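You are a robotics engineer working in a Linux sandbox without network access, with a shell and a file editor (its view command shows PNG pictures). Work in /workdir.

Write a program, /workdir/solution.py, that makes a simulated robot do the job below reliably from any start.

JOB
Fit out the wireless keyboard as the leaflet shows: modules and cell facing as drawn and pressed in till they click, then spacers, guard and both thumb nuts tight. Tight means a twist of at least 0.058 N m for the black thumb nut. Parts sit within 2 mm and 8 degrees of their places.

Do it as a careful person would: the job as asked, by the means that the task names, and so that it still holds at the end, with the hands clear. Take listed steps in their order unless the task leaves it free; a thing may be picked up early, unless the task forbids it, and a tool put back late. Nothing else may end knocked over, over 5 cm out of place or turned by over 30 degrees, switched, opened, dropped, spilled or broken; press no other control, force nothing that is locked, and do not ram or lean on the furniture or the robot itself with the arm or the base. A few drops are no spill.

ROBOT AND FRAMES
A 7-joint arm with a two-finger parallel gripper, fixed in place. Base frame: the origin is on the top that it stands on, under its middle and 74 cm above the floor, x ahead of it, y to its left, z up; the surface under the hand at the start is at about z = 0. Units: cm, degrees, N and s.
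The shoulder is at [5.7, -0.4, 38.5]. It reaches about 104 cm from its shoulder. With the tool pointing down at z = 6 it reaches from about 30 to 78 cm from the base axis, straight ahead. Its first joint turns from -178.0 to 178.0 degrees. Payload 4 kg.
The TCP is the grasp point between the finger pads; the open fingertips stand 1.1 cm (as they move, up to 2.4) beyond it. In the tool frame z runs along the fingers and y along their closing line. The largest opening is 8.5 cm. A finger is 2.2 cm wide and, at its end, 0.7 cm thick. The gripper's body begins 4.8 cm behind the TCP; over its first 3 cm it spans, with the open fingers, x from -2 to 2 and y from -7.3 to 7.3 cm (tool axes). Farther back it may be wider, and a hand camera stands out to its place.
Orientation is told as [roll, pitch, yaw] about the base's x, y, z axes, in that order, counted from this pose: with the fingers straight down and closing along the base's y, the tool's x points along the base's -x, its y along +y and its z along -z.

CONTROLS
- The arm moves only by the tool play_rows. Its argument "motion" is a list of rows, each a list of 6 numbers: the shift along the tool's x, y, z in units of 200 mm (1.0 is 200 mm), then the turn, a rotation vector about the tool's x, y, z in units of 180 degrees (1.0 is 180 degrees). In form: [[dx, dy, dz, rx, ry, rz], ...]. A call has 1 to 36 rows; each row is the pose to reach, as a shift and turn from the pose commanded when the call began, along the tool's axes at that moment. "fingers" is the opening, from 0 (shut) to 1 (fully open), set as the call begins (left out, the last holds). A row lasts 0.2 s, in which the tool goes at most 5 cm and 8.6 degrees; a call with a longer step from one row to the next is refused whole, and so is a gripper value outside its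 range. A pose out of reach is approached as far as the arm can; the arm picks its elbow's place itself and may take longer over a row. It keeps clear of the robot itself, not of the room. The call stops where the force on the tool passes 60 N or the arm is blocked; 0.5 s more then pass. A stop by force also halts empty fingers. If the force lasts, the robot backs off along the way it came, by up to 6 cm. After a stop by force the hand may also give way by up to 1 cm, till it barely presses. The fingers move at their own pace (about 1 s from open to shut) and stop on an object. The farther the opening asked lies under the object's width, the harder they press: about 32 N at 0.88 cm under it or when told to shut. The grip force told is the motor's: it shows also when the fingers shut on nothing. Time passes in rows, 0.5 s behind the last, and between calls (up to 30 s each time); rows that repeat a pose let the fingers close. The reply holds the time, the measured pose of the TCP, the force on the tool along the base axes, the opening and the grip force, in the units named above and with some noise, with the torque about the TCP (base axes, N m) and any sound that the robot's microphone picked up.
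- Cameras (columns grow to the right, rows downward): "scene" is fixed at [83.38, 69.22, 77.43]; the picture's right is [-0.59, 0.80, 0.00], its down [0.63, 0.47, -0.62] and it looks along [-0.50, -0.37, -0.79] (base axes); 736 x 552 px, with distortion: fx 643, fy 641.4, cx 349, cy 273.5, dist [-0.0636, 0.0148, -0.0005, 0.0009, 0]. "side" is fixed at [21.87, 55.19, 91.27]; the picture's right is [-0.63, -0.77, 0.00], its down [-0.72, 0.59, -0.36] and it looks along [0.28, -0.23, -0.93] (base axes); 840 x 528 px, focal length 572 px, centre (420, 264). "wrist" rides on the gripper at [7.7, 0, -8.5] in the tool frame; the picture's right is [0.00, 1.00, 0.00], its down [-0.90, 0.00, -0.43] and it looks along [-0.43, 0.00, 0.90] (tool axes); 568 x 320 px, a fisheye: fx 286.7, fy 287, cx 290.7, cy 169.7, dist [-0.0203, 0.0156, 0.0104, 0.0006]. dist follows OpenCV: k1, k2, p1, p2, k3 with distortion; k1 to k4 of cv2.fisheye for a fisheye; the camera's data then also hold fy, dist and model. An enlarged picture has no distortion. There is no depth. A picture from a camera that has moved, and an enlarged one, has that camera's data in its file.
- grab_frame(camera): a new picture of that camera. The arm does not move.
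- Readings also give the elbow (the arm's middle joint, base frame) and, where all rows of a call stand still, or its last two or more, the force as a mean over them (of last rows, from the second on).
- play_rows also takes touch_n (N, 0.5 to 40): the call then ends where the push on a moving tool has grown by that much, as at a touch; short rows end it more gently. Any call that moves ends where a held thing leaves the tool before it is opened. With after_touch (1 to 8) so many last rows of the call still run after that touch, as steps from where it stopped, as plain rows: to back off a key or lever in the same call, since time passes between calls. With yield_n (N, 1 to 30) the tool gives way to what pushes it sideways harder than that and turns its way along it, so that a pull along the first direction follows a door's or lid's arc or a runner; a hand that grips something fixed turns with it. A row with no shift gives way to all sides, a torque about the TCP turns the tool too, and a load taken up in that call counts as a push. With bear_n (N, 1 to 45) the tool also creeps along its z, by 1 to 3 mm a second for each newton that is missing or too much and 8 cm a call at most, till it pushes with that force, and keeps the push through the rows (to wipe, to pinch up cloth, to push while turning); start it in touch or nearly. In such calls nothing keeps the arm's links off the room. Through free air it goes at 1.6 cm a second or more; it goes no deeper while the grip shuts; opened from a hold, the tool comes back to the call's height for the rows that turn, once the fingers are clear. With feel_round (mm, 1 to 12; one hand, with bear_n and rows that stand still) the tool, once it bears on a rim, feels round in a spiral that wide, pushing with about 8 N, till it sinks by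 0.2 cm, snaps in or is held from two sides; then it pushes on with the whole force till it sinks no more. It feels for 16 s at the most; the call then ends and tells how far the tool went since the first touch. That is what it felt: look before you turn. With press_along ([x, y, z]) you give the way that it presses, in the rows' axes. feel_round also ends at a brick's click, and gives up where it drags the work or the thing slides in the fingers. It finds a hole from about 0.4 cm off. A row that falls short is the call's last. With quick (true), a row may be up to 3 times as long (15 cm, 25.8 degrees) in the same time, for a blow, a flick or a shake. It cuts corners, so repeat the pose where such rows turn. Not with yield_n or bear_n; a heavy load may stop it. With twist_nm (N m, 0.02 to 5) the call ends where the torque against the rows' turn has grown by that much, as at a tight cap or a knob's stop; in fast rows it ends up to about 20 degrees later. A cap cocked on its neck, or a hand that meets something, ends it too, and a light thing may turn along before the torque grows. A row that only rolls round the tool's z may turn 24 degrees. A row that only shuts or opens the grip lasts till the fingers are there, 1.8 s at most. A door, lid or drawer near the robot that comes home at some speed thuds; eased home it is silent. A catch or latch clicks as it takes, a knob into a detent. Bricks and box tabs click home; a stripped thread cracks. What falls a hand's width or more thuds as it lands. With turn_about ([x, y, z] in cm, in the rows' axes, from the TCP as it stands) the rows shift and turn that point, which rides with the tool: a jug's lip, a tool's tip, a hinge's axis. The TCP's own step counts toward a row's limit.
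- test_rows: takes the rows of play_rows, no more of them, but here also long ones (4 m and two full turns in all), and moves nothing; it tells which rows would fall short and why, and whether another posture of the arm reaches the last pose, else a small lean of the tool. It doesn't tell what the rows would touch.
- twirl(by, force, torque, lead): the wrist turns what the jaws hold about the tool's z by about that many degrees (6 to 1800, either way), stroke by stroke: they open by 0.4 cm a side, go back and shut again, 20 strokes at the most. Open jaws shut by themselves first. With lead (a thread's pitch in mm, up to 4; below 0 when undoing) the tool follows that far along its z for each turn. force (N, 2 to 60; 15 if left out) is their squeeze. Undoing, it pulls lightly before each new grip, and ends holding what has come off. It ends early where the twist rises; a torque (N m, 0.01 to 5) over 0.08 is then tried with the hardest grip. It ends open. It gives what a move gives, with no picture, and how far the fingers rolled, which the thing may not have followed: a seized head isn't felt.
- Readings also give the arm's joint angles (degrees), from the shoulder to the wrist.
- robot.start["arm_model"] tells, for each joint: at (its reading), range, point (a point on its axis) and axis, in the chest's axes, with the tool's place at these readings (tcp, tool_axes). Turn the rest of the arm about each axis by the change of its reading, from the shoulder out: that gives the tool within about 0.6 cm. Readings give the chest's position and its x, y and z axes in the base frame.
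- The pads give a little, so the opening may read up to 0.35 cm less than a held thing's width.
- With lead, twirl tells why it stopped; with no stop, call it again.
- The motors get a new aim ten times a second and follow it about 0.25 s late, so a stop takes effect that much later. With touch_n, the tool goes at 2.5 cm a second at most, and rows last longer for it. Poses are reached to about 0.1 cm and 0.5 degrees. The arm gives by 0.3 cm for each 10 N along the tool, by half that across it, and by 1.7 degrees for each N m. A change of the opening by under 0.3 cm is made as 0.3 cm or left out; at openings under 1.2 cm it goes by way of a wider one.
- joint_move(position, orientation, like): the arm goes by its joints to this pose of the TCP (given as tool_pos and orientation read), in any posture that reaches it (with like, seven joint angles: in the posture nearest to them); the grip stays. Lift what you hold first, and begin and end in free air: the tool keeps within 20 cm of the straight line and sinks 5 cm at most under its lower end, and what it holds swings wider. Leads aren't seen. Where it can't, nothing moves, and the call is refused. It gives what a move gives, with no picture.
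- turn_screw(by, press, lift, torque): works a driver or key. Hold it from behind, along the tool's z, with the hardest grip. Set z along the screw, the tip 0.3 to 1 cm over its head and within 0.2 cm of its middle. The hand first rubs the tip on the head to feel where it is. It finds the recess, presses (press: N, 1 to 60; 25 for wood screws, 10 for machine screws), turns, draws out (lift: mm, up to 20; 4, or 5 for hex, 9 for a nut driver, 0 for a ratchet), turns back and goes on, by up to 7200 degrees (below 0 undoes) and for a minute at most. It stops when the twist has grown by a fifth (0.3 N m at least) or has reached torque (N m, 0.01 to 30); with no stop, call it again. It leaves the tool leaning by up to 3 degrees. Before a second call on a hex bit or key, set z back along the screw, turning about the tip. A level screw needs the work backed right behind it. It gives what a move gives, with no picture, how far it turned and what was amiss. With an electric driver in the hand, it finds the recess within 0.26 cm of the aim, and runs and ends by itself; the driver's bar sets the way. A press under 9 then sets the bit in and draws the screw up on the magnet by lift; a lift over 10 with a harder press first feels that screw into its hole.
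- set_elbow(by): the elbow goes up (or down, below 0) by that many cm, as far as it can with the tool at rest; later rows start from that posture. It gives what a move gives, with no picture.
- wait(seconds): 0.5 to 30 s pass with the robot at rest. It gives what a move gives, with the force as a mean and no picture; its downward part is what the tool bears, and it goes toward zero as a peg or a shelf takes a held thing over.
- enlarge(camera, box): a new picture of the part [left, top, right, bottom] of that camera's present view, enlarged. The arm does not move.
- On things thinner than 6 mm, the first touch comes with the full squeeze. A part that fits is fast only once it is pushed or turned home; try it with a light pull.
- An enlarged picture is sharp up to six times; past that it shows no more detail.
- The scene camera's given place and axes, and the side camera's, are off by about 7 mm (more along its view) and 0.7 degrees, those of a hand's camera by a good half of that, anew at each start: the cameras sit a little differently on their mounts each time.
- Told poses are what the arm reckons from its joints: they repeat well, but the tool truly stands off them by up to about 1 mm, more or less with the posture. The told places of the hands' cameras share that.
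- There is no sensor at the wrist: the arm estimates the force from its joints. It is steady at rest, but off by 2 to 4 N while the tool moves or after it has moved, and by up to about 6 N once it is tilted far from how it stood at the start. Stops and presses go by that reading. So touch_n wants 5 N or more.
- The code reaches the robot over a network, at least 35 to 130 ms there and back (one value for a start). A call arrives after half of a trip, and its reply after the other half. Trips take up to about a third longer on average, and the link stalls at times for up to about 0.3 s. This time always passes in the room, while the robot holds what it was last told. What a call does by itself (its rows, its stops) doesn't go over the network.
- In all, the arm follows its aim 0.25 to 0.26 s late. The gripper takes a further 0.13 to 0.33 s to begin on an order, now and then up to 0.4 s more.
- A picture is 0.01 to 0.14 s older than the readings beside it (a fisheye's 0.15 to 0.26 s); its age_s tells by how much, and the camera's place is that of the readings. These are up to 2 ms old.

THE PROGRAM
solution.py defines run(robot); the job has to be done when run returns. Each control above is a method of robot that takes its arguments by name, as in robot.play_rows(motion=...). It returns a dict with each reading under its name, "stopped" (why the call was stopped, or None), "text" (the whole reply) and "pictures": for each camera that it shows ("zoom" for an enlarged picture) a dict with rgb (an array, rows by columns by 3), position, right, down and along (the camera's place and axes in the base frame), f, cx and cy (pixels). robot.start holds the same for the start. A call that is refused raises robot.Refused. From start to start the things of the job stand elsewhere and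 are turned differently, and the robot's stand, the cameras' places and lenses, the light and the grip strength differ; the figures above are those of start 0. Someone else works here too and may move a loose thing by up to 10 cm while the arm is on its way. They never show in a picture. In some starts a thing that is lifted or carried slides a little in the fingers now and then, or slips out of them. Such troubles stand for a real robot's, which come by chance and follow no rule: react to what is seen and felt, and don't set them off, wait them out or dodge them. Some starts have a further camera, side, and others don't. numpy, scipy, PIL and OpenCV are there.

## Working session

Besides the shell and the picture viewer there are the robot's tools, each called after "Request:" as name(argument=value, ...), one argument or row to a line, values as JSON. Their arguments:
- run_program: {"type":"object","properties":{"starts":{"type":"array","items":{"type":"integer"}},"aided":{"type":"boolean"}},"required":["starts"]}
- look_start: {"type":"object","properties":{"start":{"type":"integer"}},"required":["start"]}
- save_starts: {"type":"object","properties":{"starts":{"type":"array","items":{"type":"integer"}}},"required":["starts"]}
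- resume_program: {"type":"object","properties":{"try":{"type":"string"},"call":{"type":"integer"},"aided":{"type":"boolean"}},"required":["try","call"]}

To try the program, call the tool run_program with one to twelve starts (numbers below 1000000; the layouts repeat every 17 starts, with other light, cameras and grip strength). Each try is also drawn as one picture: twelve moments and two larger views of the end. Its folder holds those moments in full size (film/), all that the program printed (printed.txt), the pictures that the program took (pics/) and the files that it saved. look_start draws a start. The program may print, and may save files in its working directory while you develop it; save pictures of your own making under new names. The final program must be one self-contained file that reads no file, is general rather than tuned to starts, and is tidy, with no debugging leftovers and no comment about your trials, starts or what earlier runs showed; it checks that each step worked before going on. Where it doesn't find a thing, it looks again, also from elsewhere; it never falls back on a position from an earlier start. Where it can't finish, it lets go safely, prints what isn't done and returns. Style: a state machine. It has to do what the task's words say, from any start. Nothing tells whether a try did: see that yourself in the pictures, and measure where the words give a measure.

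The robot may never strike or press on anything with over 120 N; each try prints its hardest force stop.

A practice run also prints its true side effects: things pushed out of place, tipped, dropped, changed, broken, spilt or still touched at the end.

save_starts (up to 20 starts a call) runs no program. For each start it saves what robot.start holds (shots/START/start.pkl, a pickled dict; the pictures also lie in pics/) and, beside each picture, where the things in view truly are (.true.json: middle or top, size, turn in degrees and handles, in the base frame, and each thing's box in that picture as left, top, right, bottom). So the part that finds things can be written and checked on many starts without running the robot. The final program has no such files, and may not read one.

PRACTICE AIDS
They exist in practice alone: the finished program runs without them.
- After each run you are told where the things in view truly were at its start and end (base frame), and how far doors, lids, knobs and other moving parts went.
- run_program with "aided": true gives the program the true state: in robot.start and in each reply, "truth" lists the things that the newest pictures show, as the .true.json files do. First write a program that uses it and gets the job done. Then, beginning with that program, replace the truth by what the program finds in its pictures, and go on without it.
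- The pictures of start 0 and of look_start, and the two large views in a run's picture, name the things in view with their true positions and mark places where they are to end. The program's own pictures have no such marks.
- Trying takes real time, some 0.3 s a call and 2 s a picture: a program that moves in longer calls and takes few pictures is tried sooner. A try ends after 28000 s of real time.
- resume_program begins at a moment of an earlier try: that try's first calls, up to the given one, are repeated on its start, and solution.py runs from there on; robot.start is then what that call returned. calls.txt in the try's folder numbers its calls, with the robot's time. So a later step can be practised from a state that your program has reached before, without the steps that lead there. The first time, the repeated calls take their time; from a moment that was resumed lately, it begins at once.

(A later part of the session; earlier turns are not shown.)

```bash
cd /workdir; cat src/s4_plan.py
```

```text
# ---------------------------------------------------------------- moving about

class Room:
    """What stands where, for keeping clear of it."""

    def __init__(self):
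        self.things = {"stand": (STAND, np.eye(4))}

    def distances(self, points, skip=(), within=8.0):
        """How far each point is from the nearest thing, up to within."""
        least = np.full(len(points), within)
        for name, (shape, T) in self.things.items():
            if name not in skip:
                local = carry(inverse(T), points)
                near = ((local > shape.low - within) & (local < shape.high + within)).all(1)
                if near.any():
                    least[near] = np.minimum(least[near], shape.distance(local[near]))
        return least

    def clearance(self, points, skip=(), within=8.0):
        return min(points[:, 2].min(), self.distances(points, skip, within).min())

    def floor(self, spots, names):
        """The height of the table, or of the top of one of these things, at each spot."""
        eye = np.r_[spots.mean(0), 3000]
        rays = unit(np.c_[spots, np.zeros(len(spots))] - eye)
        depths = [shape.cast(carry(inverse(T), eye), rays @ T[:3, :3])[1] for name, (shape, T) in self.things.items() if name in names]
        return np.maximum(0, eye[2] + np.min(depths, 0) * rays[:, 2])

    def paints_met(self, eye, rays):
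        paints, nearest = np.full(len(rays), "", "U8"), np.full(len(rays), np.inf)
        for shape, T in self.things.values():
            solid, depth = shape.cast(carry(inverse(T), eye), rays @ T[:3, :3])
            paints, nearest = np.where(depth < nearest, shape.paints[solid], paints), np.minimum(depth, nearest)
        return paints

    def in_sight(self, eye, points):
        """Whether neither the leaflet nor the robot's stand hides the points."""
        rays = unit(points - eye)
        return all((shape.cast(carry(inverse(T), eye), rays @ T[:3, :3])[1] > norm(points - eye) - 1).all()
                   for name, (shape, T) in self.things.items() if name in ("leaflet", "stand"))


class Pilot:
    """Takes the hand from one free pose to another."""

    def __init__(self, arm, kinematics, room):
        self.arm, self.kinematics, self.room = arm, kinematics, room
        self.load, self.hub = np.zeros((0, 3)), None

    def hand(self):
        fingers = [skin(*spans, 1.5) for spans in finger_boxes(self.arm.opening)]
        return np.vstack([HAND_BODY, self.load] + fingers)

    def posture(self, T, near=None):
        """The best joint angles for the pose that keep the arm off the room, or None."""
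        def cost(q):
            travel = 0 if near is None else 0.15 * np.abs(q - near).max()
            return abs(q[2]) + 0.5 * abs(q[4]) + 2 * max(0, 25 - abs(q[5])) + 2 * max(0, 20 - self.kinematics.slack(q)) + travel

        for q in sorted(self.kinematics.postures(T), key=cost):
            if self.kinematics.slack(q) > 6 and self.room.clearance(self.kinematics.links(q)[1], ("stand",)) > 6:
                return q
        return None

    def approach(self, T, height, near=None):
        """Joint angles for the pose that much above T, such that the hand can go straight down to T; or None."""
        low = self.posture(T, near)
        high = None if low is None else self.kinematics.nearest(nudged(T, Z * height), low)
        return high if high is not None and np.abs(high - low).max() < 25 and self.kinematics.slack(high) > 6 else None

    def margins(self, q, hand):
        """How far the hand and the arm's links are from the room in this posture."""
        T, links = self.kinematics.links(q)
        return np.array([self.room.clearance(carry(T, hand), within=3.0), self.room.clearance(links, ("stand",))])

    def passable(self, a, b, hand, margins):
        """Whether the joints may run evenly from a to b."""
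        shares = np.linspace(0, 1, int(np.abs(b - a)[:6].max() / 2 + abs(b - a)[6] / 8) + 3)[1:]
        return all((self.margins(a + (b - a) * share, hand) >= margins).all() for share in np.r_[shares[::4], shares])

    def legs(self, a, b):
        """The stops on the even run from a to b, so close together that the tool never swings out far between them."""
        places = np.array([self.kinematics.forward(q)[0][:3, 3] for q in np.linspace(a, b, 9)])
        if places[:, 2].min() > places[[0, -1], 2].min() - 4 and norm(places - np.linspace(places[0], places[-1], 9)).max() < 18:
            return [b]
        return self.legs(a, (a + b) / 2) + self.legs((a + b) / 2, b)

    def raised(self, q, height):
        """As a list, the posture that much higher, drawn in toward the shoulder if need be."""
        T = self.kinematics.forward(q)[0]
        inward = unit((self.kinematics.shoulder - T[:3, 3]) * [1, 1, 0])
        options = (self.kinematics.nearest(nudged(T, Z * height + inward * pull), q) for pull in (0, 3, 7) if height)
        return list(itertools.islice((option for option in options if option is not None), 1))

    def routes(self, a, b):
        """Lists of postures by which to get from a to b, the plainest first."""
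        yield []
        ends = [([], [])]
        for height in (4, 9, 16, 24):
            leave, arrive = self.raised(a, height), self.raised(b, height)
            ends.append((leave, arrive))
            yield from (arrive, leave, leave + arrive)
        dice = np.random.default_rng(0)
        for k in range(200 if self.hub is not None else 0):
            middle = self.hub + dice.normal(size=7) * min(k / 3, 20)
            wrist = slice(6 if k % 2 == 0 else 4, 7)
            middle[wrist] = (a + (b - a) * dice.uniform())[wrist]
            if self.kinematics.slack(middle) > 3:
                yield ends[dice.integers(5)][0] + [middle] + ends[dice.integers(5)][1]

    def travel(self, T, q=None):
        q = self.posture(T, self.arm.joints) if q is None else q
        if q is None:
            raise Setback("a pose is out of reach")
        hand = self.hand()
        least = np.minimum(self.margins(self.arm.joints, hand), self.margins(q, hand))
        margins = np.minimum([2.0, 5.5], least - [0.1 + 0.25 * abs(least[0]), 0.5])
        for route in self.routes(self.arm.joints, q):
            runs = list(zip([self.arm.joints] + route, route + [q]))
            if all(self.passable(a, b, hand, margins) for a, b in runs):
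                stops = [stop for a, b in runs for stop in self.legs(a, b)][:-1]
                if all(self.arm.swing(self.kinematics.forward(stop)[0], stop) for stop in stops) and self.arm.swing(T, q):
                    return
        raise Setback("there is no free way to a pose")

    def gates(self, a, b):
        """The points beside the keyboard by which to go from a to b, so that nothing is carried over the keys."""
        kit = self.room.things["keyboard"][1]
        sides = [np.sign(x) * (abs(x) > 11.5) for x in carry(inverse(kit), [a, b])[:, 0]]
        return [carry(kit, [14 * side, ROW + 1.5, 0]) for side in sides if side and sides[0] != sides[1]]

    def follows(self, path):
        """Whether the arm gets through the poses from its present posture, with its links clear of the room."""
        def clearance(q):
            return self.room.clearance(self.kinematics.links(q)[1], ("stand",))

        q, margin = self.arm.joints, min(6.0, clearance(self.arm.joints) - 0.3)
        for T in path:
            q = self.kinematics.nearest(T, q)
            if q is None or clearance(q) < margin:
                return False
        return self.arm.reaches(path[:-2:len(path) // 33 + 1] + path[-2:])

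    def way(self, T, depth):
        """Poses along which a held part can be carried to T, from where it can go down by depth; or None."""
        here, hand = self.arm.pose, self.hand()
        margin = min(1.5, 0.7 * min(self.room.clearance(carry(end, hand)) for end in (here, T)))
        tilt = turn_of(righting(T[2, :3], here[2, :3]))
        yaw = turn_of(T[:3, :3] @ turn(-tilt) @ here[:3, :3].T)[2]
        points = self.gates(here[:3, 3], T[:3, 3]) + [T[:3, 3]]
        swivel = wrap(heading(T[:3, 3] - self.kinematics.shoulder) - heading(here[:3, 3] - self.kinematics.shoulder))
        sense = np.sign(self.kinematics.forward(self.arm.joints)[2][6, 2])
        for spin in sorted((yaw, yaw - 360 * np.sign(yaw)), key=lambda spin: max(150, abs(self.arm.joints[6] + sense * (spin - swivel)))):
            tests = 0
            for lift, rise_first, slow_turn in itertools.product((0, 1.5, 4, 8, 14), (0, 1), (0, 1)):
                top = max(here[2, 3], T[2, 3]) + lift
                stops = [here[:3, 3]] + [np.r_[point[:2], top] for point in [here[:3, 3]] * rise_first + points] + [T[:3, 3]]
                shares = np.r_[np.zeros(1 + rise_first), np.linspace(1 / len(points) if slow_turn else 1, 1, len(points)), 1]
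                path = []
                for a, b, before, after in zip(stops, stops[1:], shares, shares[1:]):
                    count = int(np.ceil(max(norm(b - a) / 2, (after - before) * (abs(spin) + norm(tilt)) / 7)))
                    path += [pose(point, turn(Z * spin * share) @ here[:3, :3] @ turn(tilt * share)) for point, share in
                             zip(np.linspace(a, b, count + 1)[1:], np.linspace(before, after, count + 1)[1:])]
                if tests < 3 and all(self.room.clearance(carry(S, hand), within=2.0) > margin for S in path):
                    tests += 1
                    if self.follows(path + [T, nudged(T, -Z * depth)]):
                        return path + [T]
        return None


# ---------------------------------------------------------------- choosing grips

Pinch = collections.namedtuple("Pinch", "axes width line seats")
Grasp = collections.namedtuple("Grasp", "grip width opening posture work cost")
HOVER = 3.5
LEAN_BACK, LEAN_FORWARD = 61, 46
POOR_GRIP, ROUGH_WORK = 2.5, 9


def pinches(kind):
    """The ways to close on a part: axes with y along the closing line, and the line on the part that the pads meet."""
    if kind in SOCKETS:
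        half_x, half_y = SHAPES[kind].solids[0].max(0)[:2]
        return [Pinch(turn(Z * 90), 2 * half_x, np.linspace(-X, X, 40) * half_y, True),
                Pinch(np.eye(3), 2 * half_y, np.linspace(-X, X, 40) * half_x, False)]
    if kind == "cell":
        return [Pinch(turn(Y * roll) @ turn(Z * 90), 1.4, np.linspace(-X, X, 40) * 2.4, True) for roll in range(0, 360, 10)] \
            + [Pinch(turn(Y * roll), 4.96, np.linspace(-X, X, 10) * 0.25, False) for roll in (0, 180)]
    if kind == "guard":
        return [Pinch(turn(X * roll), 5.4, np.linspace(-X, X, 100) * 9.7, True) for roll in (0, 180)]
    width, ends = (1.2, (-1.0, 1.0)) if kind == "spacer" else (1.6, (-0.28, 0.34))
    return [Pinch(turn(Z * spin), width, np.linspace(*ends, 20)[:, None] * Z, True) for spin in range(0, 180, 15)]


def layings(kind, closing):
    """The ways to lay a part down from a grip: its direction that then points up, and how much work is left."""
    if kind == "cell":
        tilts = {tilt: 1 + 3 * abs(np.sin(np.radians(tilt))) * (abs(closing[1]) < 0.9) for tilt in range(0, 360, 30)}
        up = np.cross(closing, Y + 1e-3 * X)
    elif abs(closing[2]) > 0.8:
        tilts, up = dict.fromkeys(range(0, 360, 30), 7), X - closing * closing[0]
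    else:
        tilts, up = dict(spacer={0: 1, 180: 1, 90: 4, -90: 4}, nut={0: 1, 90: 4, -90: 4, 180: 7},
                         guard={0: 1, 180: 1}).get(kind, {0: 1, 180: 6}), Z - closing * closing[2]
    if kind in SOCKETS and abs(closing[0]) > 0.7:
        # Stood on one end and leaning toward its pins, a module drops onto them.
        tilts.update({side * tilt: 1.3 + tilt / 60 for tilt in range(31, 78, 5) for side in (-1, 1)})
    return [(turn(closing * tilt) @ unit(up), work) for tilt, work in tilts.items()]


def strain(R, up):
    """The cost of the hand's lean, steep where its body or its camera nears the table; infinite beyond that."""
    share = angle(R[:, 2], -up) / (LEAN_BACK if R[:, 0] @ up > 0 else LEAN_FORWARD)
    return 0.3 * share ** 2 + 0.2 * share ** 8 if share < 1.1 else np.inf


def lowest(tips, up, width):
    """How far up the lowest corner of the open fingers lies, with their tips there; all in the hand's axes."""
    return tips @ up - PAD_WIDTH / 2 * abs(up[0]) - (width / 2 + 0.5 + PAD_THICKNESS) * abs(up[1])


def likes(kind, any_spin=False):
    """The turns that leave a part as it was."""
    if kind == "cell":
        return [turn(Y * roll) for roll in range(360)]
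    spins, flips = dict(spacer=(3 if any_spin else 60, 180), nut=(3 if any_spin else 15, 360), guard=(180, 180)).get(kind, (360, 360))
    return [turn(Z * spin) @ turn(X * flip) for spin in range(0, 360, spins) for flip in range(0, 360, flips)]


def squared(kind, T):
    """For a round part, the same pose with its x axis level."""
    if kind not in ("cell", "spacer", "nut"):
        return T
    axis = Y if kind == "cell" else Z
    across = np.cross(T[:3, :3] @ axis, Z)
    return T if norm(across) < 0.08 else pose(T[:3, 3], righting(T[:3, 0], across * (np.sign(across @ T[:3, 0]) or 1)) @ T[:3, :3])


def at_rest(kind, T, work):
    """Where a part that is let go in the pose T comes to lie, on a floor at the height 0."""
    corners = carry(T, SHAPES[kind].corners)
    pivot = corners[corners[:, 2] < corners[:, 2].min() + 0.05].mean(0)
    R = righting(T[:3, 2]) if kind in SOCKETS and work < 3 else np.eye(3)
    T = pose(pivot - R @ pivot, R) @ T
    return nudged(T, -Z * carry(T, SHAPES[kind].corners)[:, 2].min())


class Planner:
    """Chooses how to take a part: so that it can go straight to its seat, or else be laid down better."""

    def __init__(self, pilot, room):
        self.pilot, self.room = pilot, room

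    def options(self, kind, T, pinch, R, floor):
        """For one attitude R of the hand to the part: (cost, where the fingertips stand, the width, the work then left)."""
        world = T[:3, :3] @ R
        tips = box(np.arange(-2.6, 2.61, 0.2), [0], np.arange(-1.7, 1.61, 0.05))
        line = pinch.line @ pinch.axes.T @ R
        inside = np.minimum(PAD_WIDTH / 2 - np.abs(line[:, 0] - tips[:, :1]), tips[:, 2:] - line[:, 2])
        met = inside > 0.04
        bite, length = inside.max(1), met.mean(1) * norm(line[-1] - line[0])
        off_centre = norm(met @ line / np.maximum(met.sum(1), 1)[:, None])
        cost = 3 * np.exp(-np.maximum(bite, 0) / 0.08) + 0.1 / (length + 0.02) + 0.12 * off_centre + 0.04 * norm(tips) \
            + strain(world, Z) + 0.8 * abs(world[2, 1])
        cost[T[2, 3] + lowest(tips, world[2], pinch.width) < floor + 0.07] = np.inf
        found = []
        if pinch.seats and (pinch.axes[:, 2] @ R[:, 2] < -0.999 or kind == "spacer" and R[2, 2] > 0.999):
            offsets, depths = SEATING_GRIPS[kind]
            found += [(0.3 * abs(x - offsets[0]) + 0.5 * abs(z - depths[0]) + 0.6 * norm(world[2, :2]), np.array([x, 0, z]), pinch.width, 0)
                      for x in offsets for z in depths if T[2, 3] + lowest(np.array([x, 0, z]), world[2], pinch.width) > floor + 0.07]
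        for up, work in layings(kind, R[:, 1]):
            if strain(R, up) < 0.51:
                fall = np.maximum(0, (SHAPES[kind].corners @ up).min() + 0.08 - lowest(tips, up @ R, pinch.width))
                total = np.where(fall < 0.6, cost + work + 1.5 * fall + 1.3 * strain(R, up), np.inf).reshape(27, -1)
                best = total.argmin(1) + np.arange(27) * total.shape[1]
                found += [(total.flat[k], tips[k], pinch.width, work) for k in np.r_[best, best - 6] if total.flat[k] < work + 4]
        return found

    def neat_grips(self, kind, T, floor):
        """The grips that lie flat on the part's sides: the hand's axes in the part's frame, each with its options."""
        for pinch in pinches(kind):
            closing, up = pinch.axes[:, 1], T[2, :3]
            axes = pinch.axes if pinch.seats or abs(closing @ up) > 0.2 else righting(closing, closing - up * (closing @ up)) @ pinch.axes
            for side, lean in itertools.product((0, 180), range(-180, 180, 5)):
                R = axes @ turn(Y * lean) @ hand_axes(side)
                if strain(R, up) < np.inf and abs(R[:, 1] @ up) < 0.6:
                    yield R, self.options(kind, T, pinch, R, floor)

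    def rough_grips(self, kind, T, floor):
        """Grips from any side. The part may turn in the jaws, so they only serve to move it into the open."""
        level_axis = T[:3, np.abs(T[2, :2]).argmin()]
        for azimuth, pitch, roll in itertools.product(range(0, 360, 15), (0, -20, 20, 40), (0, -12, 12, -25, 25)):
            world = hand_axes(heading(level_axis) + azimuth, pitch, roll)
            R, options = T[:3, :3].T @ world, []
            dots = SHAPES[kind].dots @ R
            for x in ladder(0.8 + 0.8 * (kind == "cell"), 0.4):
                between = dots[np.abs(dots[:, 0] - x) < PAD_WIDTH / 2 - 0.05]
                low, high = between[:, 1].min(), between[:, 1].max()
                contacts = between[between[:, 1] < low + 0.03], between[between[:, 1] > high - 0.03]
                skew = norm((contacts[0].mean(0) - contacts[1].mean(0))[::2]) / (high - low)
                cost = ROUGH_WORK + 0.6 * skew + 0.4 * abs(x) + strain(world, Z) + 0.8 * abs(world[2, 1])
                deepest = max(np.percentile(contact[:, 2], 25) for contact in contacts)
                options += [(cost + 3 * np.exp(-bite / 0.12), np.array([x, (low + high) / 2, deepest + bite]), high - low, ROUGH_WORK)
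                            for bite in (0.6, 0.4, 0.28, 0.2, 0.14, 0.08) if 0.6 < high - low < FULL_OPENING - 1.2]
            yield R, [option for option in options if T[2, 3] + lowest(option[1], world[2], option[2]) > floor + 0.07]

    def cheapest(self, name, kind, T, grips, shunned=(), margin=0.08):
        """The cheapest of the grips that the room and the arm allow; those like the shunned ones cost more."""
        true, T, found = T, squared(kind, T), []
        for k, (R, options) in enumerate(grips(kind, T, self.room.floor(T[None, :2, 3], ("board",))[0])):
            world = T[:3, :3] @ R
            penalty = sum(0.6 for old in shunned if norm(turn_of(world @ old[:3, :3].T)) < 20)
            penalty += norm(turn_of(world @ self.pilot.arm.pose[:3, :3].T)) / 4000
            found += [(cost + penalty, k, R, *rest) for cost, *rest in options]
        best, postures = None, {}
        for cost, k, R, tips, width, work in sorted(found, key=lambda option: option[0]):
            if best and cost >= best.cost:
                break
            if postures.get(k, True) is None:
                continue
            hand = T @ pose(R @ (tips - Z * tip_depth(width)), R)
            body = self.room.clearance(carry(hand, HAND_BODY), (name,), 2.0)
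            if body < -1.0:
                postures[k] = None
            for play, extra in ((1.1, 0), (0.6, 0.15)) * int(body > 0.9):
                fingers = carry(hand, finger_points(round(width + play, 1)))
                free = self.room.distances(fingers, (name, "board"), 0.6).min()
                total = cost + extra + 1.2 * (0.6 - free) ** 2
                if (not best or total < best.cost) and free > margin and self.room.clearance(fingers, (name,), 0.6) > min(margin, 0.04) \
                        and self.room.clearance(fingers + Z * HOVER / 2, (name,), 0.6) > margin \
                        and all(SHAPES[kind].distance(carry(inverse(true), fingers + Z * rise)).min() > 0 for rise in (0, 0.5, 1, 2)):
                    if k not in postures:
                        postures[k] = self.pilot.approach(hand, HOVER, self.pilot.arm.joints)
                    if postures[k] is not None:
                        best = Grasp(inverse(true) @ hand, width, width + play, postures[k], work, total)
        return best

    def choose(self, name, kind, T, shunned):
        """A neat grasp if there is a sound one; else a rough one, or one for which the fingers have to squeeze by."""
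        grasps = []
        for margin, grips in itertools.product((0.08, -0.1), (self.neat_grips, self.rough_grips)):
            grasp = self.cheapest(name, kind, T, grips, shunned, margin)
            if grasp and grasp.cost - grasp.work < POOR_GRIP:
                return grasp
            grasps += [grasp] if grasp else []
        return min(grasps, key=lambda grasp: grasp.cost - grasp.work, default=None)

    def seatings(self, step, seat, held, width):
        """The held part's poses on its seat that leave room for the hand to set it down, the handiest first."""
        name, kind, ways = step.name, step.kind, []
        for like in likes(kind) if kind != "nut" or norm(held[:2, 3]) < 0.15 else ():
            T = seat @ pose(R=like) @ inverse(held)
            lean = angle(T[:3, 2], -Z)
            if lean < (4 if kind == "nut" else 8):
                ways.append((lean + norm(gap(self.pilot.arm.pose, T)[3:]) / 200, T))
        fingers = finger_points(round(width + 0.7, 2))
        return [T @ held for _, T in sorted(ways, key=lambda way: way[0]) if self.room.clearance(carry(T, HAND_BODY), (name,), 2.0) > 0.9
                and self.room.clearance(carry(T, fingers) + Z * step.landing, (name,), 0.6) > 0]

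    def free_spots(self, name, need):
        """Places on the board with that much room round them, near the hand and within easy reach."""
        local = box(np.arange(-27, 27.1, 0.5), np.arange(-8, 9.1, 0.5), [BOARD_TOP + 0.5])
        spots = carry(self.room.things["board"][1], local)
        free = np.minimum(self.room.distances(spots, ("board", name), 5.0), (BOARD.high[:2] - np.abs(local[:, :2])).min(1))
        out = norm((spots - self.pilot.kinematics.shoulder)[:, :2])
        merit = np.minimum(free, need) - 0.02 * norm(spots - self.pilot.arm.pose[:3, 3]) - 0.2 * np.maximum(0, np.abs(out - 49) - 16)
        return spots[distinct(spots[:, None] / 13, merit, 10)] - Z * 0.5

    def settings(self, name, kind, held, width):
        """The ways to set the held part on a free place: the work then left, the hand's pose, and where the part comes to lie."""
        hand, corners, fingers = self.pilot.arm.pose, carry(held, SHAPES[kind].corners), finger_points(round(width + 0.7, 2))
        ways = []
        for up, work in layings(kind, held[1, :3]):
            up = held[:3, :3] @ up
            fall = max(0.05, (corners @ up).min() + 0.08 - (fingers @ up).min())
            cost = work + 1.5 * fall + 0.5 * strain(np.eye(3), up)
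            if cost < np.inf and fall < 0.9:
                ways.append((cost, work, pose(Z * (fall - (corners @ up).min()), righting(up))))
        for _, work, tilted in sorted(ways, key=lambda way: way[0]):
            rest = at_rest(kind, tilted @ held, work)
            for spot in self.free_spots(name, SHAPES[kind].radius + (1.0 if work == 1 else 2.0)):
                frames = [pose(spot, turn(Z * azimuth)) @ pose(-rest[:3, 3] * [1, 1, 0]) for azimuth in range(0, 360, 30)]
                for frame in sorted(frames, key=lambda frame: norm(gap(hand, frame @ tilted)[3:])):
                    T = frame @ tilted
                    if self.room.clearance(carry(T, HAND_BODY), (name,), 2.0) > 0.9 \
                            and self.room.distances(carry(T, np.vstack([fingers, corners])), ("board", name), 1.0).min() > 0.5:
                        if self.pilot.posture(T) is not None:
                            yield work, T, frame @ rest

    def laying(self, name, kind, held, width):
        """A setting after which the part is easily taken again: the way to above it, the hand's pose, and the part's."""
        settings = self.settings(name, kind, held, width)
        for _ in range(8):
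            rated = []
            for work, T, rest in itertools.islice(settings, 12):
                after = self.cheapest(name, kind, rest, self.neat_grips)
                rated.append((after.cost if after else 20, T, rest))
                if rated[-1][0] < 0.4:
                    break
            for cost, T, rest in sorted(rated, key=lambda entry: entry[0])[:4]:
                way = cost < (0.8 if work < 3 else work) and self.pilot.way(nudged(T, Z * HOVER), HOVER)
                if way:
                    note(f"lay work {work:.1f} then {cost:.2f} lean {angle(T[:3, 2], -Z):.0f}", carry(inverse(self.room.things["board"][1]), rest[:3, 3]), len(rated))  #dbg
                    return way, T, rest
        for _, T, rest in itertools.islice(self.settings(name, kind, held, width), 0, 400, 5):
            way = self.pilot.way(nudged(T, Z * HOVER), HOVER)
            if way:
                return way, T, rest
        raise Setback("there is no free place to lay the part down")
```

```bash
cd /workdir; cat src/s5_eyes.py; cat dev/dbg.py; cat dev/off.py; cat dev/resume.py
```

```text
# ---------------------------------------------------------------- looking

class Eyes:
    """Aims the cameras, and learns how they truly sit on their mounts."""

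    def __init__(self, arm, pilot, room):
        self.arm, self.pilot, self.room = arm, pilot, room
        self.lenses = arm.robot.start["pictures"]
        self.corrections = {camera: np.eye(4) for camera in self.lenses}
        self.white = np.ones(3)
        self.mount = inverse(arm.pose) @ View(self.lenses["wrist"], np.eye(4)).told

    def enlarge(self, camera, corners):
        try:
            picture = self.arm.robot.enlarge(camera=camera, box=[int(round(c)) for c in corners])["pictures"]["zoom"]
        except self.arm.robot.Refused as refusal:
            raise Setback(f"no picture: {refusal}")
        return View(picture, self.corrections[camera], self.white)

    def overview(self, camera="scene"):
        return self.enlarge(camera, (0, 0, *self.lenses[camera]["rgb"].shape[1::-1]))

    def snap(self, point, radius):
        """A picture from the hand of what lies within radius of the point."""
        self.arm.rest()
        lens = self.lenses["wrist"]
        size = np.array(lens["rgb"].shape[1::-1])
        local = carry(inverse(self.arm.pose @ self.mount @ self.corrections["wrist"]), point)
        middle = unit(local[:2]) * np.radians(angle(local, Z)) * lens["f"] + [lens["cx"], lens["cy"]]
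        half = np.clip(lens["f"] * np.arctan(radius / norm(local)), 47, size.min() / 2)
        middle = np.clip(middle, half, size - half)
        view = self.enlarge("wrist", np.r_[middle - half, middle + half])
        view.told = self.arm.pose @ self.mount
        view.pose = view.told @ self.corrections["wrist"]
        fingers = Shape([("black", box(*spans)) for spans in finger_boxes(self.arm.opening)], 10)
        view.masks = [(fingers, self.arm.pose)]
        return view

    def stance(self, point, R, distance, up=0.0, aside=0.0):
        """The hand's pose from which the point appears that many degrees off the picture's middle."""
        sight = self.mount[:3, :3] @ turn([up, aside, 0]) @ Z
        return pose(point - R @ (self.mount[:3, 3] + sight * distance), R)

    def vantage(self, point, radius, distance, slope, unlike, apart):
        """The handiest pose, with its posture, that shows the point from a side unlike that of the views given."""
        hand, options, best = self.pilot.hand(), [], []
        offsets = list(itertools.product((4, 15), (0, -18, 18))) if radius < 0.3 * distance else [(4, 0)]
        for azimuth, pitch, (up, aside) in itertools.product(range(0, 360, 20), (-15, 0, 15, 30, 50), offsets):
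            T = self.stance(point, hand_axes(azimuth, pitch), distance, up, aside)
            back = carry(T, self.mount[:3, 3]) - point
            if slope[0] <= angle(back, Z) <= slope[1] and 0.38 < self.pilot.kinematics.stretch(T) < 0.98 \
                    and all(abs(wrap(heading(back) - heading(view.eye - point))) >= apart for view in unlike):
                step = gap(self.arm.pose, T)
                options.append((norm(step[3:]) + 2 * norm(step[:3]) + abs(pitch), T, point + back))
        for _, T, eye in sorted(options, key=lambda option: option[0]):
            if len(best) < 6 and self.room.in_sight(eye, point[None]) and self.room.clearance(carry(T, hand)) > 2:
                q = self.pilot.posture(T, self.arm.joints)
                if q is not None:
                    best.append((np.abs(q - self.arm.joints).max() + abs(q[2]), T, q))
        return min(best, key=lambda option: option[0])[1:] if best else None

    def look(self, point, radius, distance=19.0, sides=2):
        """Pictures of what lies round the point from several sides, as far as the arm can get there."""
        views = []
        for slope, apart, farther in [((26, 46), 65, 1)] * sides + [((15, 55), 35, 1), ((10, 60), 25, 1.4)]:
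            place = len(views) < sides and self.vantage(point, radius, distance * farther, slope, views, apart)
            if place:
                self.pilot.travel(*place)
                views.append(self.snap(point, radius))
        return views

    def find_board(self, camera):
        """The kit's rough pose, from the green of the board round the keyboard."""
        view, step = self.overview(camera), 0.5
        ground = pixel_grid((-30, -100), (125, 125), step)
        red, green, blue = np.moveaxis(view.image + 8, 2, 0)
        pixels = view.project(np.dstack([ground, np.full(ground.shape[:2], BOARD_TOP)])).astype(np.float32)
        greenness = np.where((green > 1.2 * red) & (green > 1.02 * blue), 1, -1).astype(np.float32)
        seen = cv2.remap(greenness, pixels[..., 0], pixels[..., 1], cv2.INTER_LINEAR)
        patch, best = pixel_grid((-36, -36), (36.1, 36.1), step), (-np.inf, None)
        for yaw in range(0, 360, 2):
            x, y = np.moveaxis(patch @ turn(Z * yaw)[:2, :2], 2, 0)
            x = np.abs(x)
            expected = 2.0 * ((x < 29) & (np.abs(y) < 11.5)) - ((x < 32) & (np.abs(y) < 14.5))
            expected[(x < 11) & (y > -11.5) & (y < 2.8)] = -1
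            expected[(x < 11) & (y > 5) & (y < 12)] = 0
            _, score, _, at = cv2.minMaxLoc(cv2.matchTemplate(seen, np.float32(expected / np.abs(expected).sum()), cv2.TM_CCORR))
            if score > best[0]:
                best = score, pose([*(ground[at[1], at[0]] + 36), 0], turn(Z * yaw))
        if best[0] < 0.45:
            raise Setback(f"the {camera} camera does not show the kit board")
        return best[1]

    def find_leaflet(self, kit):
        T = self.stance(carry(kit, [0, 19, 5]), hand_axes(heading(kit[:3, 0]) - 90, -22), 45)
        self.pilot.travel(T)
        views = [self.snap(carry(kit, [0, 19, 5]), 40)]
        fit = max((Fit(LEAFLET, guess, views, (6, 4, 3, 2), (1, 1, 0.02, 0.02, 0.02, 2))
                   for guess in sweep_level(LEAFLET, kit @ pose([0, 17, 0]), views, (15, 6), range(-15, 16))), key=lambda fit: fit.support)
        if fit.support < 0.5:
            raise Setback("the leaflet was not made out")
        return fit.pose

    def calibrate(self, kit):
        """Views the keyboard from several sides; that gives both its pose and the hand camera's true mount."""
        yaw, sightings = heading(kit[:3, 0]), []
        stances = [(-90, 0, 30)] + [(azimuth, pitch, 21) for azimuth, pitch in
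                                    ((-90, -22), (-30, 0), (30, 0), (90, 0), (150, 0), (180, -20), (-150, 0), (-90, 45))]
        while stances:
            middle = carry(kit, [0, ROW, DECK])
            poses = [self.stance(middle, hand_axes(yaw + azimuth, pitch), distance, 6) for azimuth, pitch, distance in stances]
            postures = [self.pilot.posture(T, self.arm.joints) for T in poses]
            k = int(np.argmin([np.inf if q is None else abs(q - self.arm.joints).max() for q in postures])) if sightings else 0
            stances.pop(k)
            if postures[k] is None or self.room.clearance(carry(poses[k], self.pilot.hand())) < 2:
                continue
            self.pilot.travel(poses[k], postures[k])
            view = self.snap(middle, 8.5 if sightings else 15)
            rough, alike = slide_onto(KEYBOARD, kit, view, 2 if sightings else 7)
            fit = Fit(KEYBOARD, rough, [view], (10, 8, 6, 4, 3, 2), (1, 1, 1, 2, 2, 4))
            if alike > 0.4 and fit.support > 0.4:
                kit = kit if sightings else level(fit.pose, 0)
                sightings.append((view, fit))
        if len(sightings) < 5:
            raise Setback("the keyboard was not made out from enough sides")
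        kit, views = self.solve_mount(sightings, kit), [view for view, _ in sightings]
        for reaches in ((10, 8, 6, 4, 3, 2), (5, 3, 2)):
            for view in views:
                view.pose = view.told @ self.corrections["wrist"]
            fits = [Fit(KEYBOARD, kit, [view], reaches, (0.3, 0.3, 0.3, 1, 1, 1)) for view in views]
            best = max(fit.support for fit in fits)
            kit = self.solve_mount([(view, fit) for view, fit in zip(views, fits) if fit.support > 0.85 * best], kit)
        deck = carry(kit, box(np.linspace(-8, 8, 33), (-3.9, -3.6, 1.6), [DECK]))
        colours = np.vstack([view.sample(view.project(deck)[None])[0] for view in views])
        self.white = self.white * np.median(colours / colours[:, 1:2], axis=0)
        return kit

    def solve_mount(self, sightings, kit):
        play = np.diag(np.square([0.03, 0.03, 0.03, 0.06, 0.06, 0.06]))
        weights = [np.linalg.cholesky(np.linalg.inv(np.linalg.inv(fit.certainty) + play)).T for _, fit in sightings]

        def unpack(x):
            return pose(x[:3], turn(x[3:6])), nudged(kit, x[6:9], Z * x[9])

        def errors(x):
            correction, true_kit = unpack(x)
            return np.concatenate([W @ gap(view.told @ correction @ inverse(view.pose) @ fit.pose, true_kit)
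                                   for W, (view, fit) in zip(weights, sightings)] + [x[:6] / 0.5, [unpack(x)[1][2, 3] / 0.1]])

        solved = least_squares(errors, np.zeros(10), loss="soft_l1")
        self.corrections["wrist"], kit = unpack(solved.x)
        return kit


import pickle, time
np.set_printoptions(precision=2, suppress=True, linewidth=200)
LOG = []
def note(*items):
    LOG.append("   " + " ".join(str(np.round(i, 2) if isinstance(i, (np.ndarray, float)) else i) for i in items))
KEPT, CALLS = [], [0]
NAMED = dict(SHAPES, OBSTACLE=OBSTACLE, LEAFLET=LEAFLET, ZONE=LEAFLET_ZONE, STAND=STAND, BOARD=BOARD, FIXTURES=FIXTURES, KEYBOARD=KEYBOARD)
PLAIN = lambda job: {k: v for k, v in vars(job).items() if k not in ("arm", "room", "pilot", "eyes", "planner", "finder", "cameras", "todo", "first")}
def keep(job, state):
    TRACE.append(f"== [{len(KEPT)}] {state.__name__}")
    note(f"== [{len(KEPT)}] call {CALLS[0]} {state.__name__} {job.todo[0].name if job.todo else ''} t={job.arm.reply['t']:.0f}")
    KEPT.append(pickle.dumps(dict(call=CALLS[0], state=state.__name__, todo=len(job.todo), plain=PLAIN(job), hub=job.pilot.hub, clicks=job.arm.clicks, reply={k: v for k, v in job.arm.reply.items() if k != "pictures"},
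        eyes=(job.eyes.corrections, job.eyes.white, job.eyes.mount), things={n: ([k for k, v in NAMED.items() if v is s][0], T) for n, (s, T) in job.room.things.items()})))
_print = print
def print(*a):
    _print(*a) if not str(a[0]).startswith(" ") else None; LOG.append("!! " + " ".join(map(str, a)))
SHOTS, TRACE = [], []
class Counting:
    def __init__(self, robot, start):
        self.robot, self.start, self.Refused = robot, start, robot.Refused
    def __getattr__(self, name):
        def call(**kw):
            r = getattr(self.robot, name)(**kw)
            CALLS[0] += 1
            if "tool_pos" in r and name != "enlarge":
                last = np.array(kw["motion"][-1]) * [20, 20, 20, 180, 180, 180] if "motion" in kw else ""
                TRACE.append(f"{CALLS[0]} t={r['t']:.1f} {name} {len(kw.get('motion', ''))} {last} { {k: (round(v, 2) if isinstance(v, float) else v) for k, v in kw.items() if k not in ('motion', 'like', 'position', 'orientation')} } -> {r['tool_pos']} {r['orientation']} F{r['force']} M{r['ft_torque']} o={r['opening']} {r['stopped'] or ''} {[l for l in r['text'].split(chr(10)) if 'heard' in l] or ''}")
            if name == "enlarge":
                p = dict(r["pictures"]["zoom"]); p["rgb"] = cv2.imencode(".jpg", p["rgb"], [1, 98])[1]
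                SHOTS.append(dict(call=CALLS[0], pic=p, tool=JOB[0].arm.pose, opening=JOB[0].arm.opening, truth=r.get("truth"), cam=kw["camera"])); note(f"(pic {len(SHOTS) - 1})")
            return r
        return call
JOB = [None]
RESUME = None
def run(robot):
    start = robot.start
    if RESUME:
        start = pickle.loads(RESUME[0]); S = pickle.loads(RESUME[1])
        for c in start["pictures"].values(): c["rgb"] = np.zeros(c["rgb"], np.uint8)
    JOB[0] = job = Job(Counting(robot, start))
    if RESUME:
        vars(job).update(S["plain"]); job.todo = STEPS[len(STEPS) - S["todo"]:]; job.pilot.hub = S["hub"]; job.arm.note(S["reply"]); job.arm.clicks = S["clicks"]; job.arm.still = False
        job.eyes.corrections, job.eyes.white, job.eyes.mount = S["eyes"]; job.room.things.update({n: (NAMED[k], T) for n, (k, T) in S["things"].items()})
        job.hold(job.held, job.width); job.first = getattr(job, S["state"]); CALLS[0] = S["call"]
        if len(RESUME) > 2: job.todo = job.todo[:RESUME[2]]
    try:
        job.run()
    finally:
        slim = dict(start, pictures={k: dict(v, rgb=v["rgb"].shape) for k, v in start["pictures"].items()})
        pickle.dump((pickle.dumps(slim), KEPT), open("states.pkl", "wb")); pickle.dump(SHOTS, open("shots.pkl", "wb"))
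        open("trace.txt", "w").write("\n".join(TRACE) + "\n")
        open("log.txt", "w").write("\n".join(LOG).replace("\n   (pic", " (pic") + "\n")
"""offline: rebuild a Job from a saved state (no robot)"""
import sys,pickle,os
os.environ['OMP_NUM_THREADS']='1'; os.environ['OPENBLAS_NUM_THREADS']='1'
sys.path.insert(0,'/workdir/dev')
import glob
src=''.join(open(f).read() for f in sorted(glob.glob('/workdir/src/s*.py')))+open('/workdir/dev/dbg.py').read()
exec(compile(src,'sol','exec'))
from st import states,shots
class Fake:
    class Refused(Exception): pass
    def __init__(s,start): s.start=start
    def test_rows(s,**k): return dict(text='')
def job_at(r,i):
    start,K=states(r); S=K[i]
    for c in start["pictures"].values(): c["rgb"]=np.zeros(c["rgb"],np.uint8)
    job=Job(Fake(start)); JOB[0]=job
    vars(job).update(S["plain"]); job.todo=STEPS[len(STEPS)-S["todo"]:]; job.pilot.hub=S["hub"]; job.arm.note(S["reply"])
    job.eyes.corrections,job.eyes.white,job.eyes.mount=S["eyes"]; job.room.things.update({n:(NAMED[k],T) for n,(k,T) in S["things"].items()})
    job.hold(job.held,job.width); return job
def view_at(r,k,job):
    s=shots(r)[k]; p=dict(s['pic']); p['rgb']=cv2.imdecode(p['rgb'],1)
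    v=View(p,job.eyes.corrections[s['cam']],job.eyes.white)
    v.masks=[(Shape([("black",box(*sp)) for sp in finger_boxes(s['opening'])],10),s['tool'])]
    return v,s
def drawn(v,shape,T,col=(0,255,0),im=None):
    im=np.clip(v.image[:,:,::-1],0,255).astype(np.uint8).copy() if im is None else im
    for p in outline(shape,T,v)[1]: cv2.circle(im,tuple(int(x) for x in p),2,col,-1)
    return im
def flush():
    _print('\n'.join(LOG)); LOG.clear()
print=_print
import sys,pickle,glob,subprocess
run=glob.glob(f'/workdir/runs/{sys.argv[1]}*')[0]; start,K=pickle.load(open(run+'/states.pkl','rb')); k=K[int(sys.argv[2])]
subprocess.run(['sh','/workdir/dev/mk.sh'])
open('/workdir/solution.py','a').write(f'RESUME = ({start!r}, {k!r}'+(f', {sys.argv[3]}' if len(sys.argv)>3 else '')+')\n')
S=pickle.loads(k); print(run.split('/')[-1],'call',S['call'],S['state'])
```

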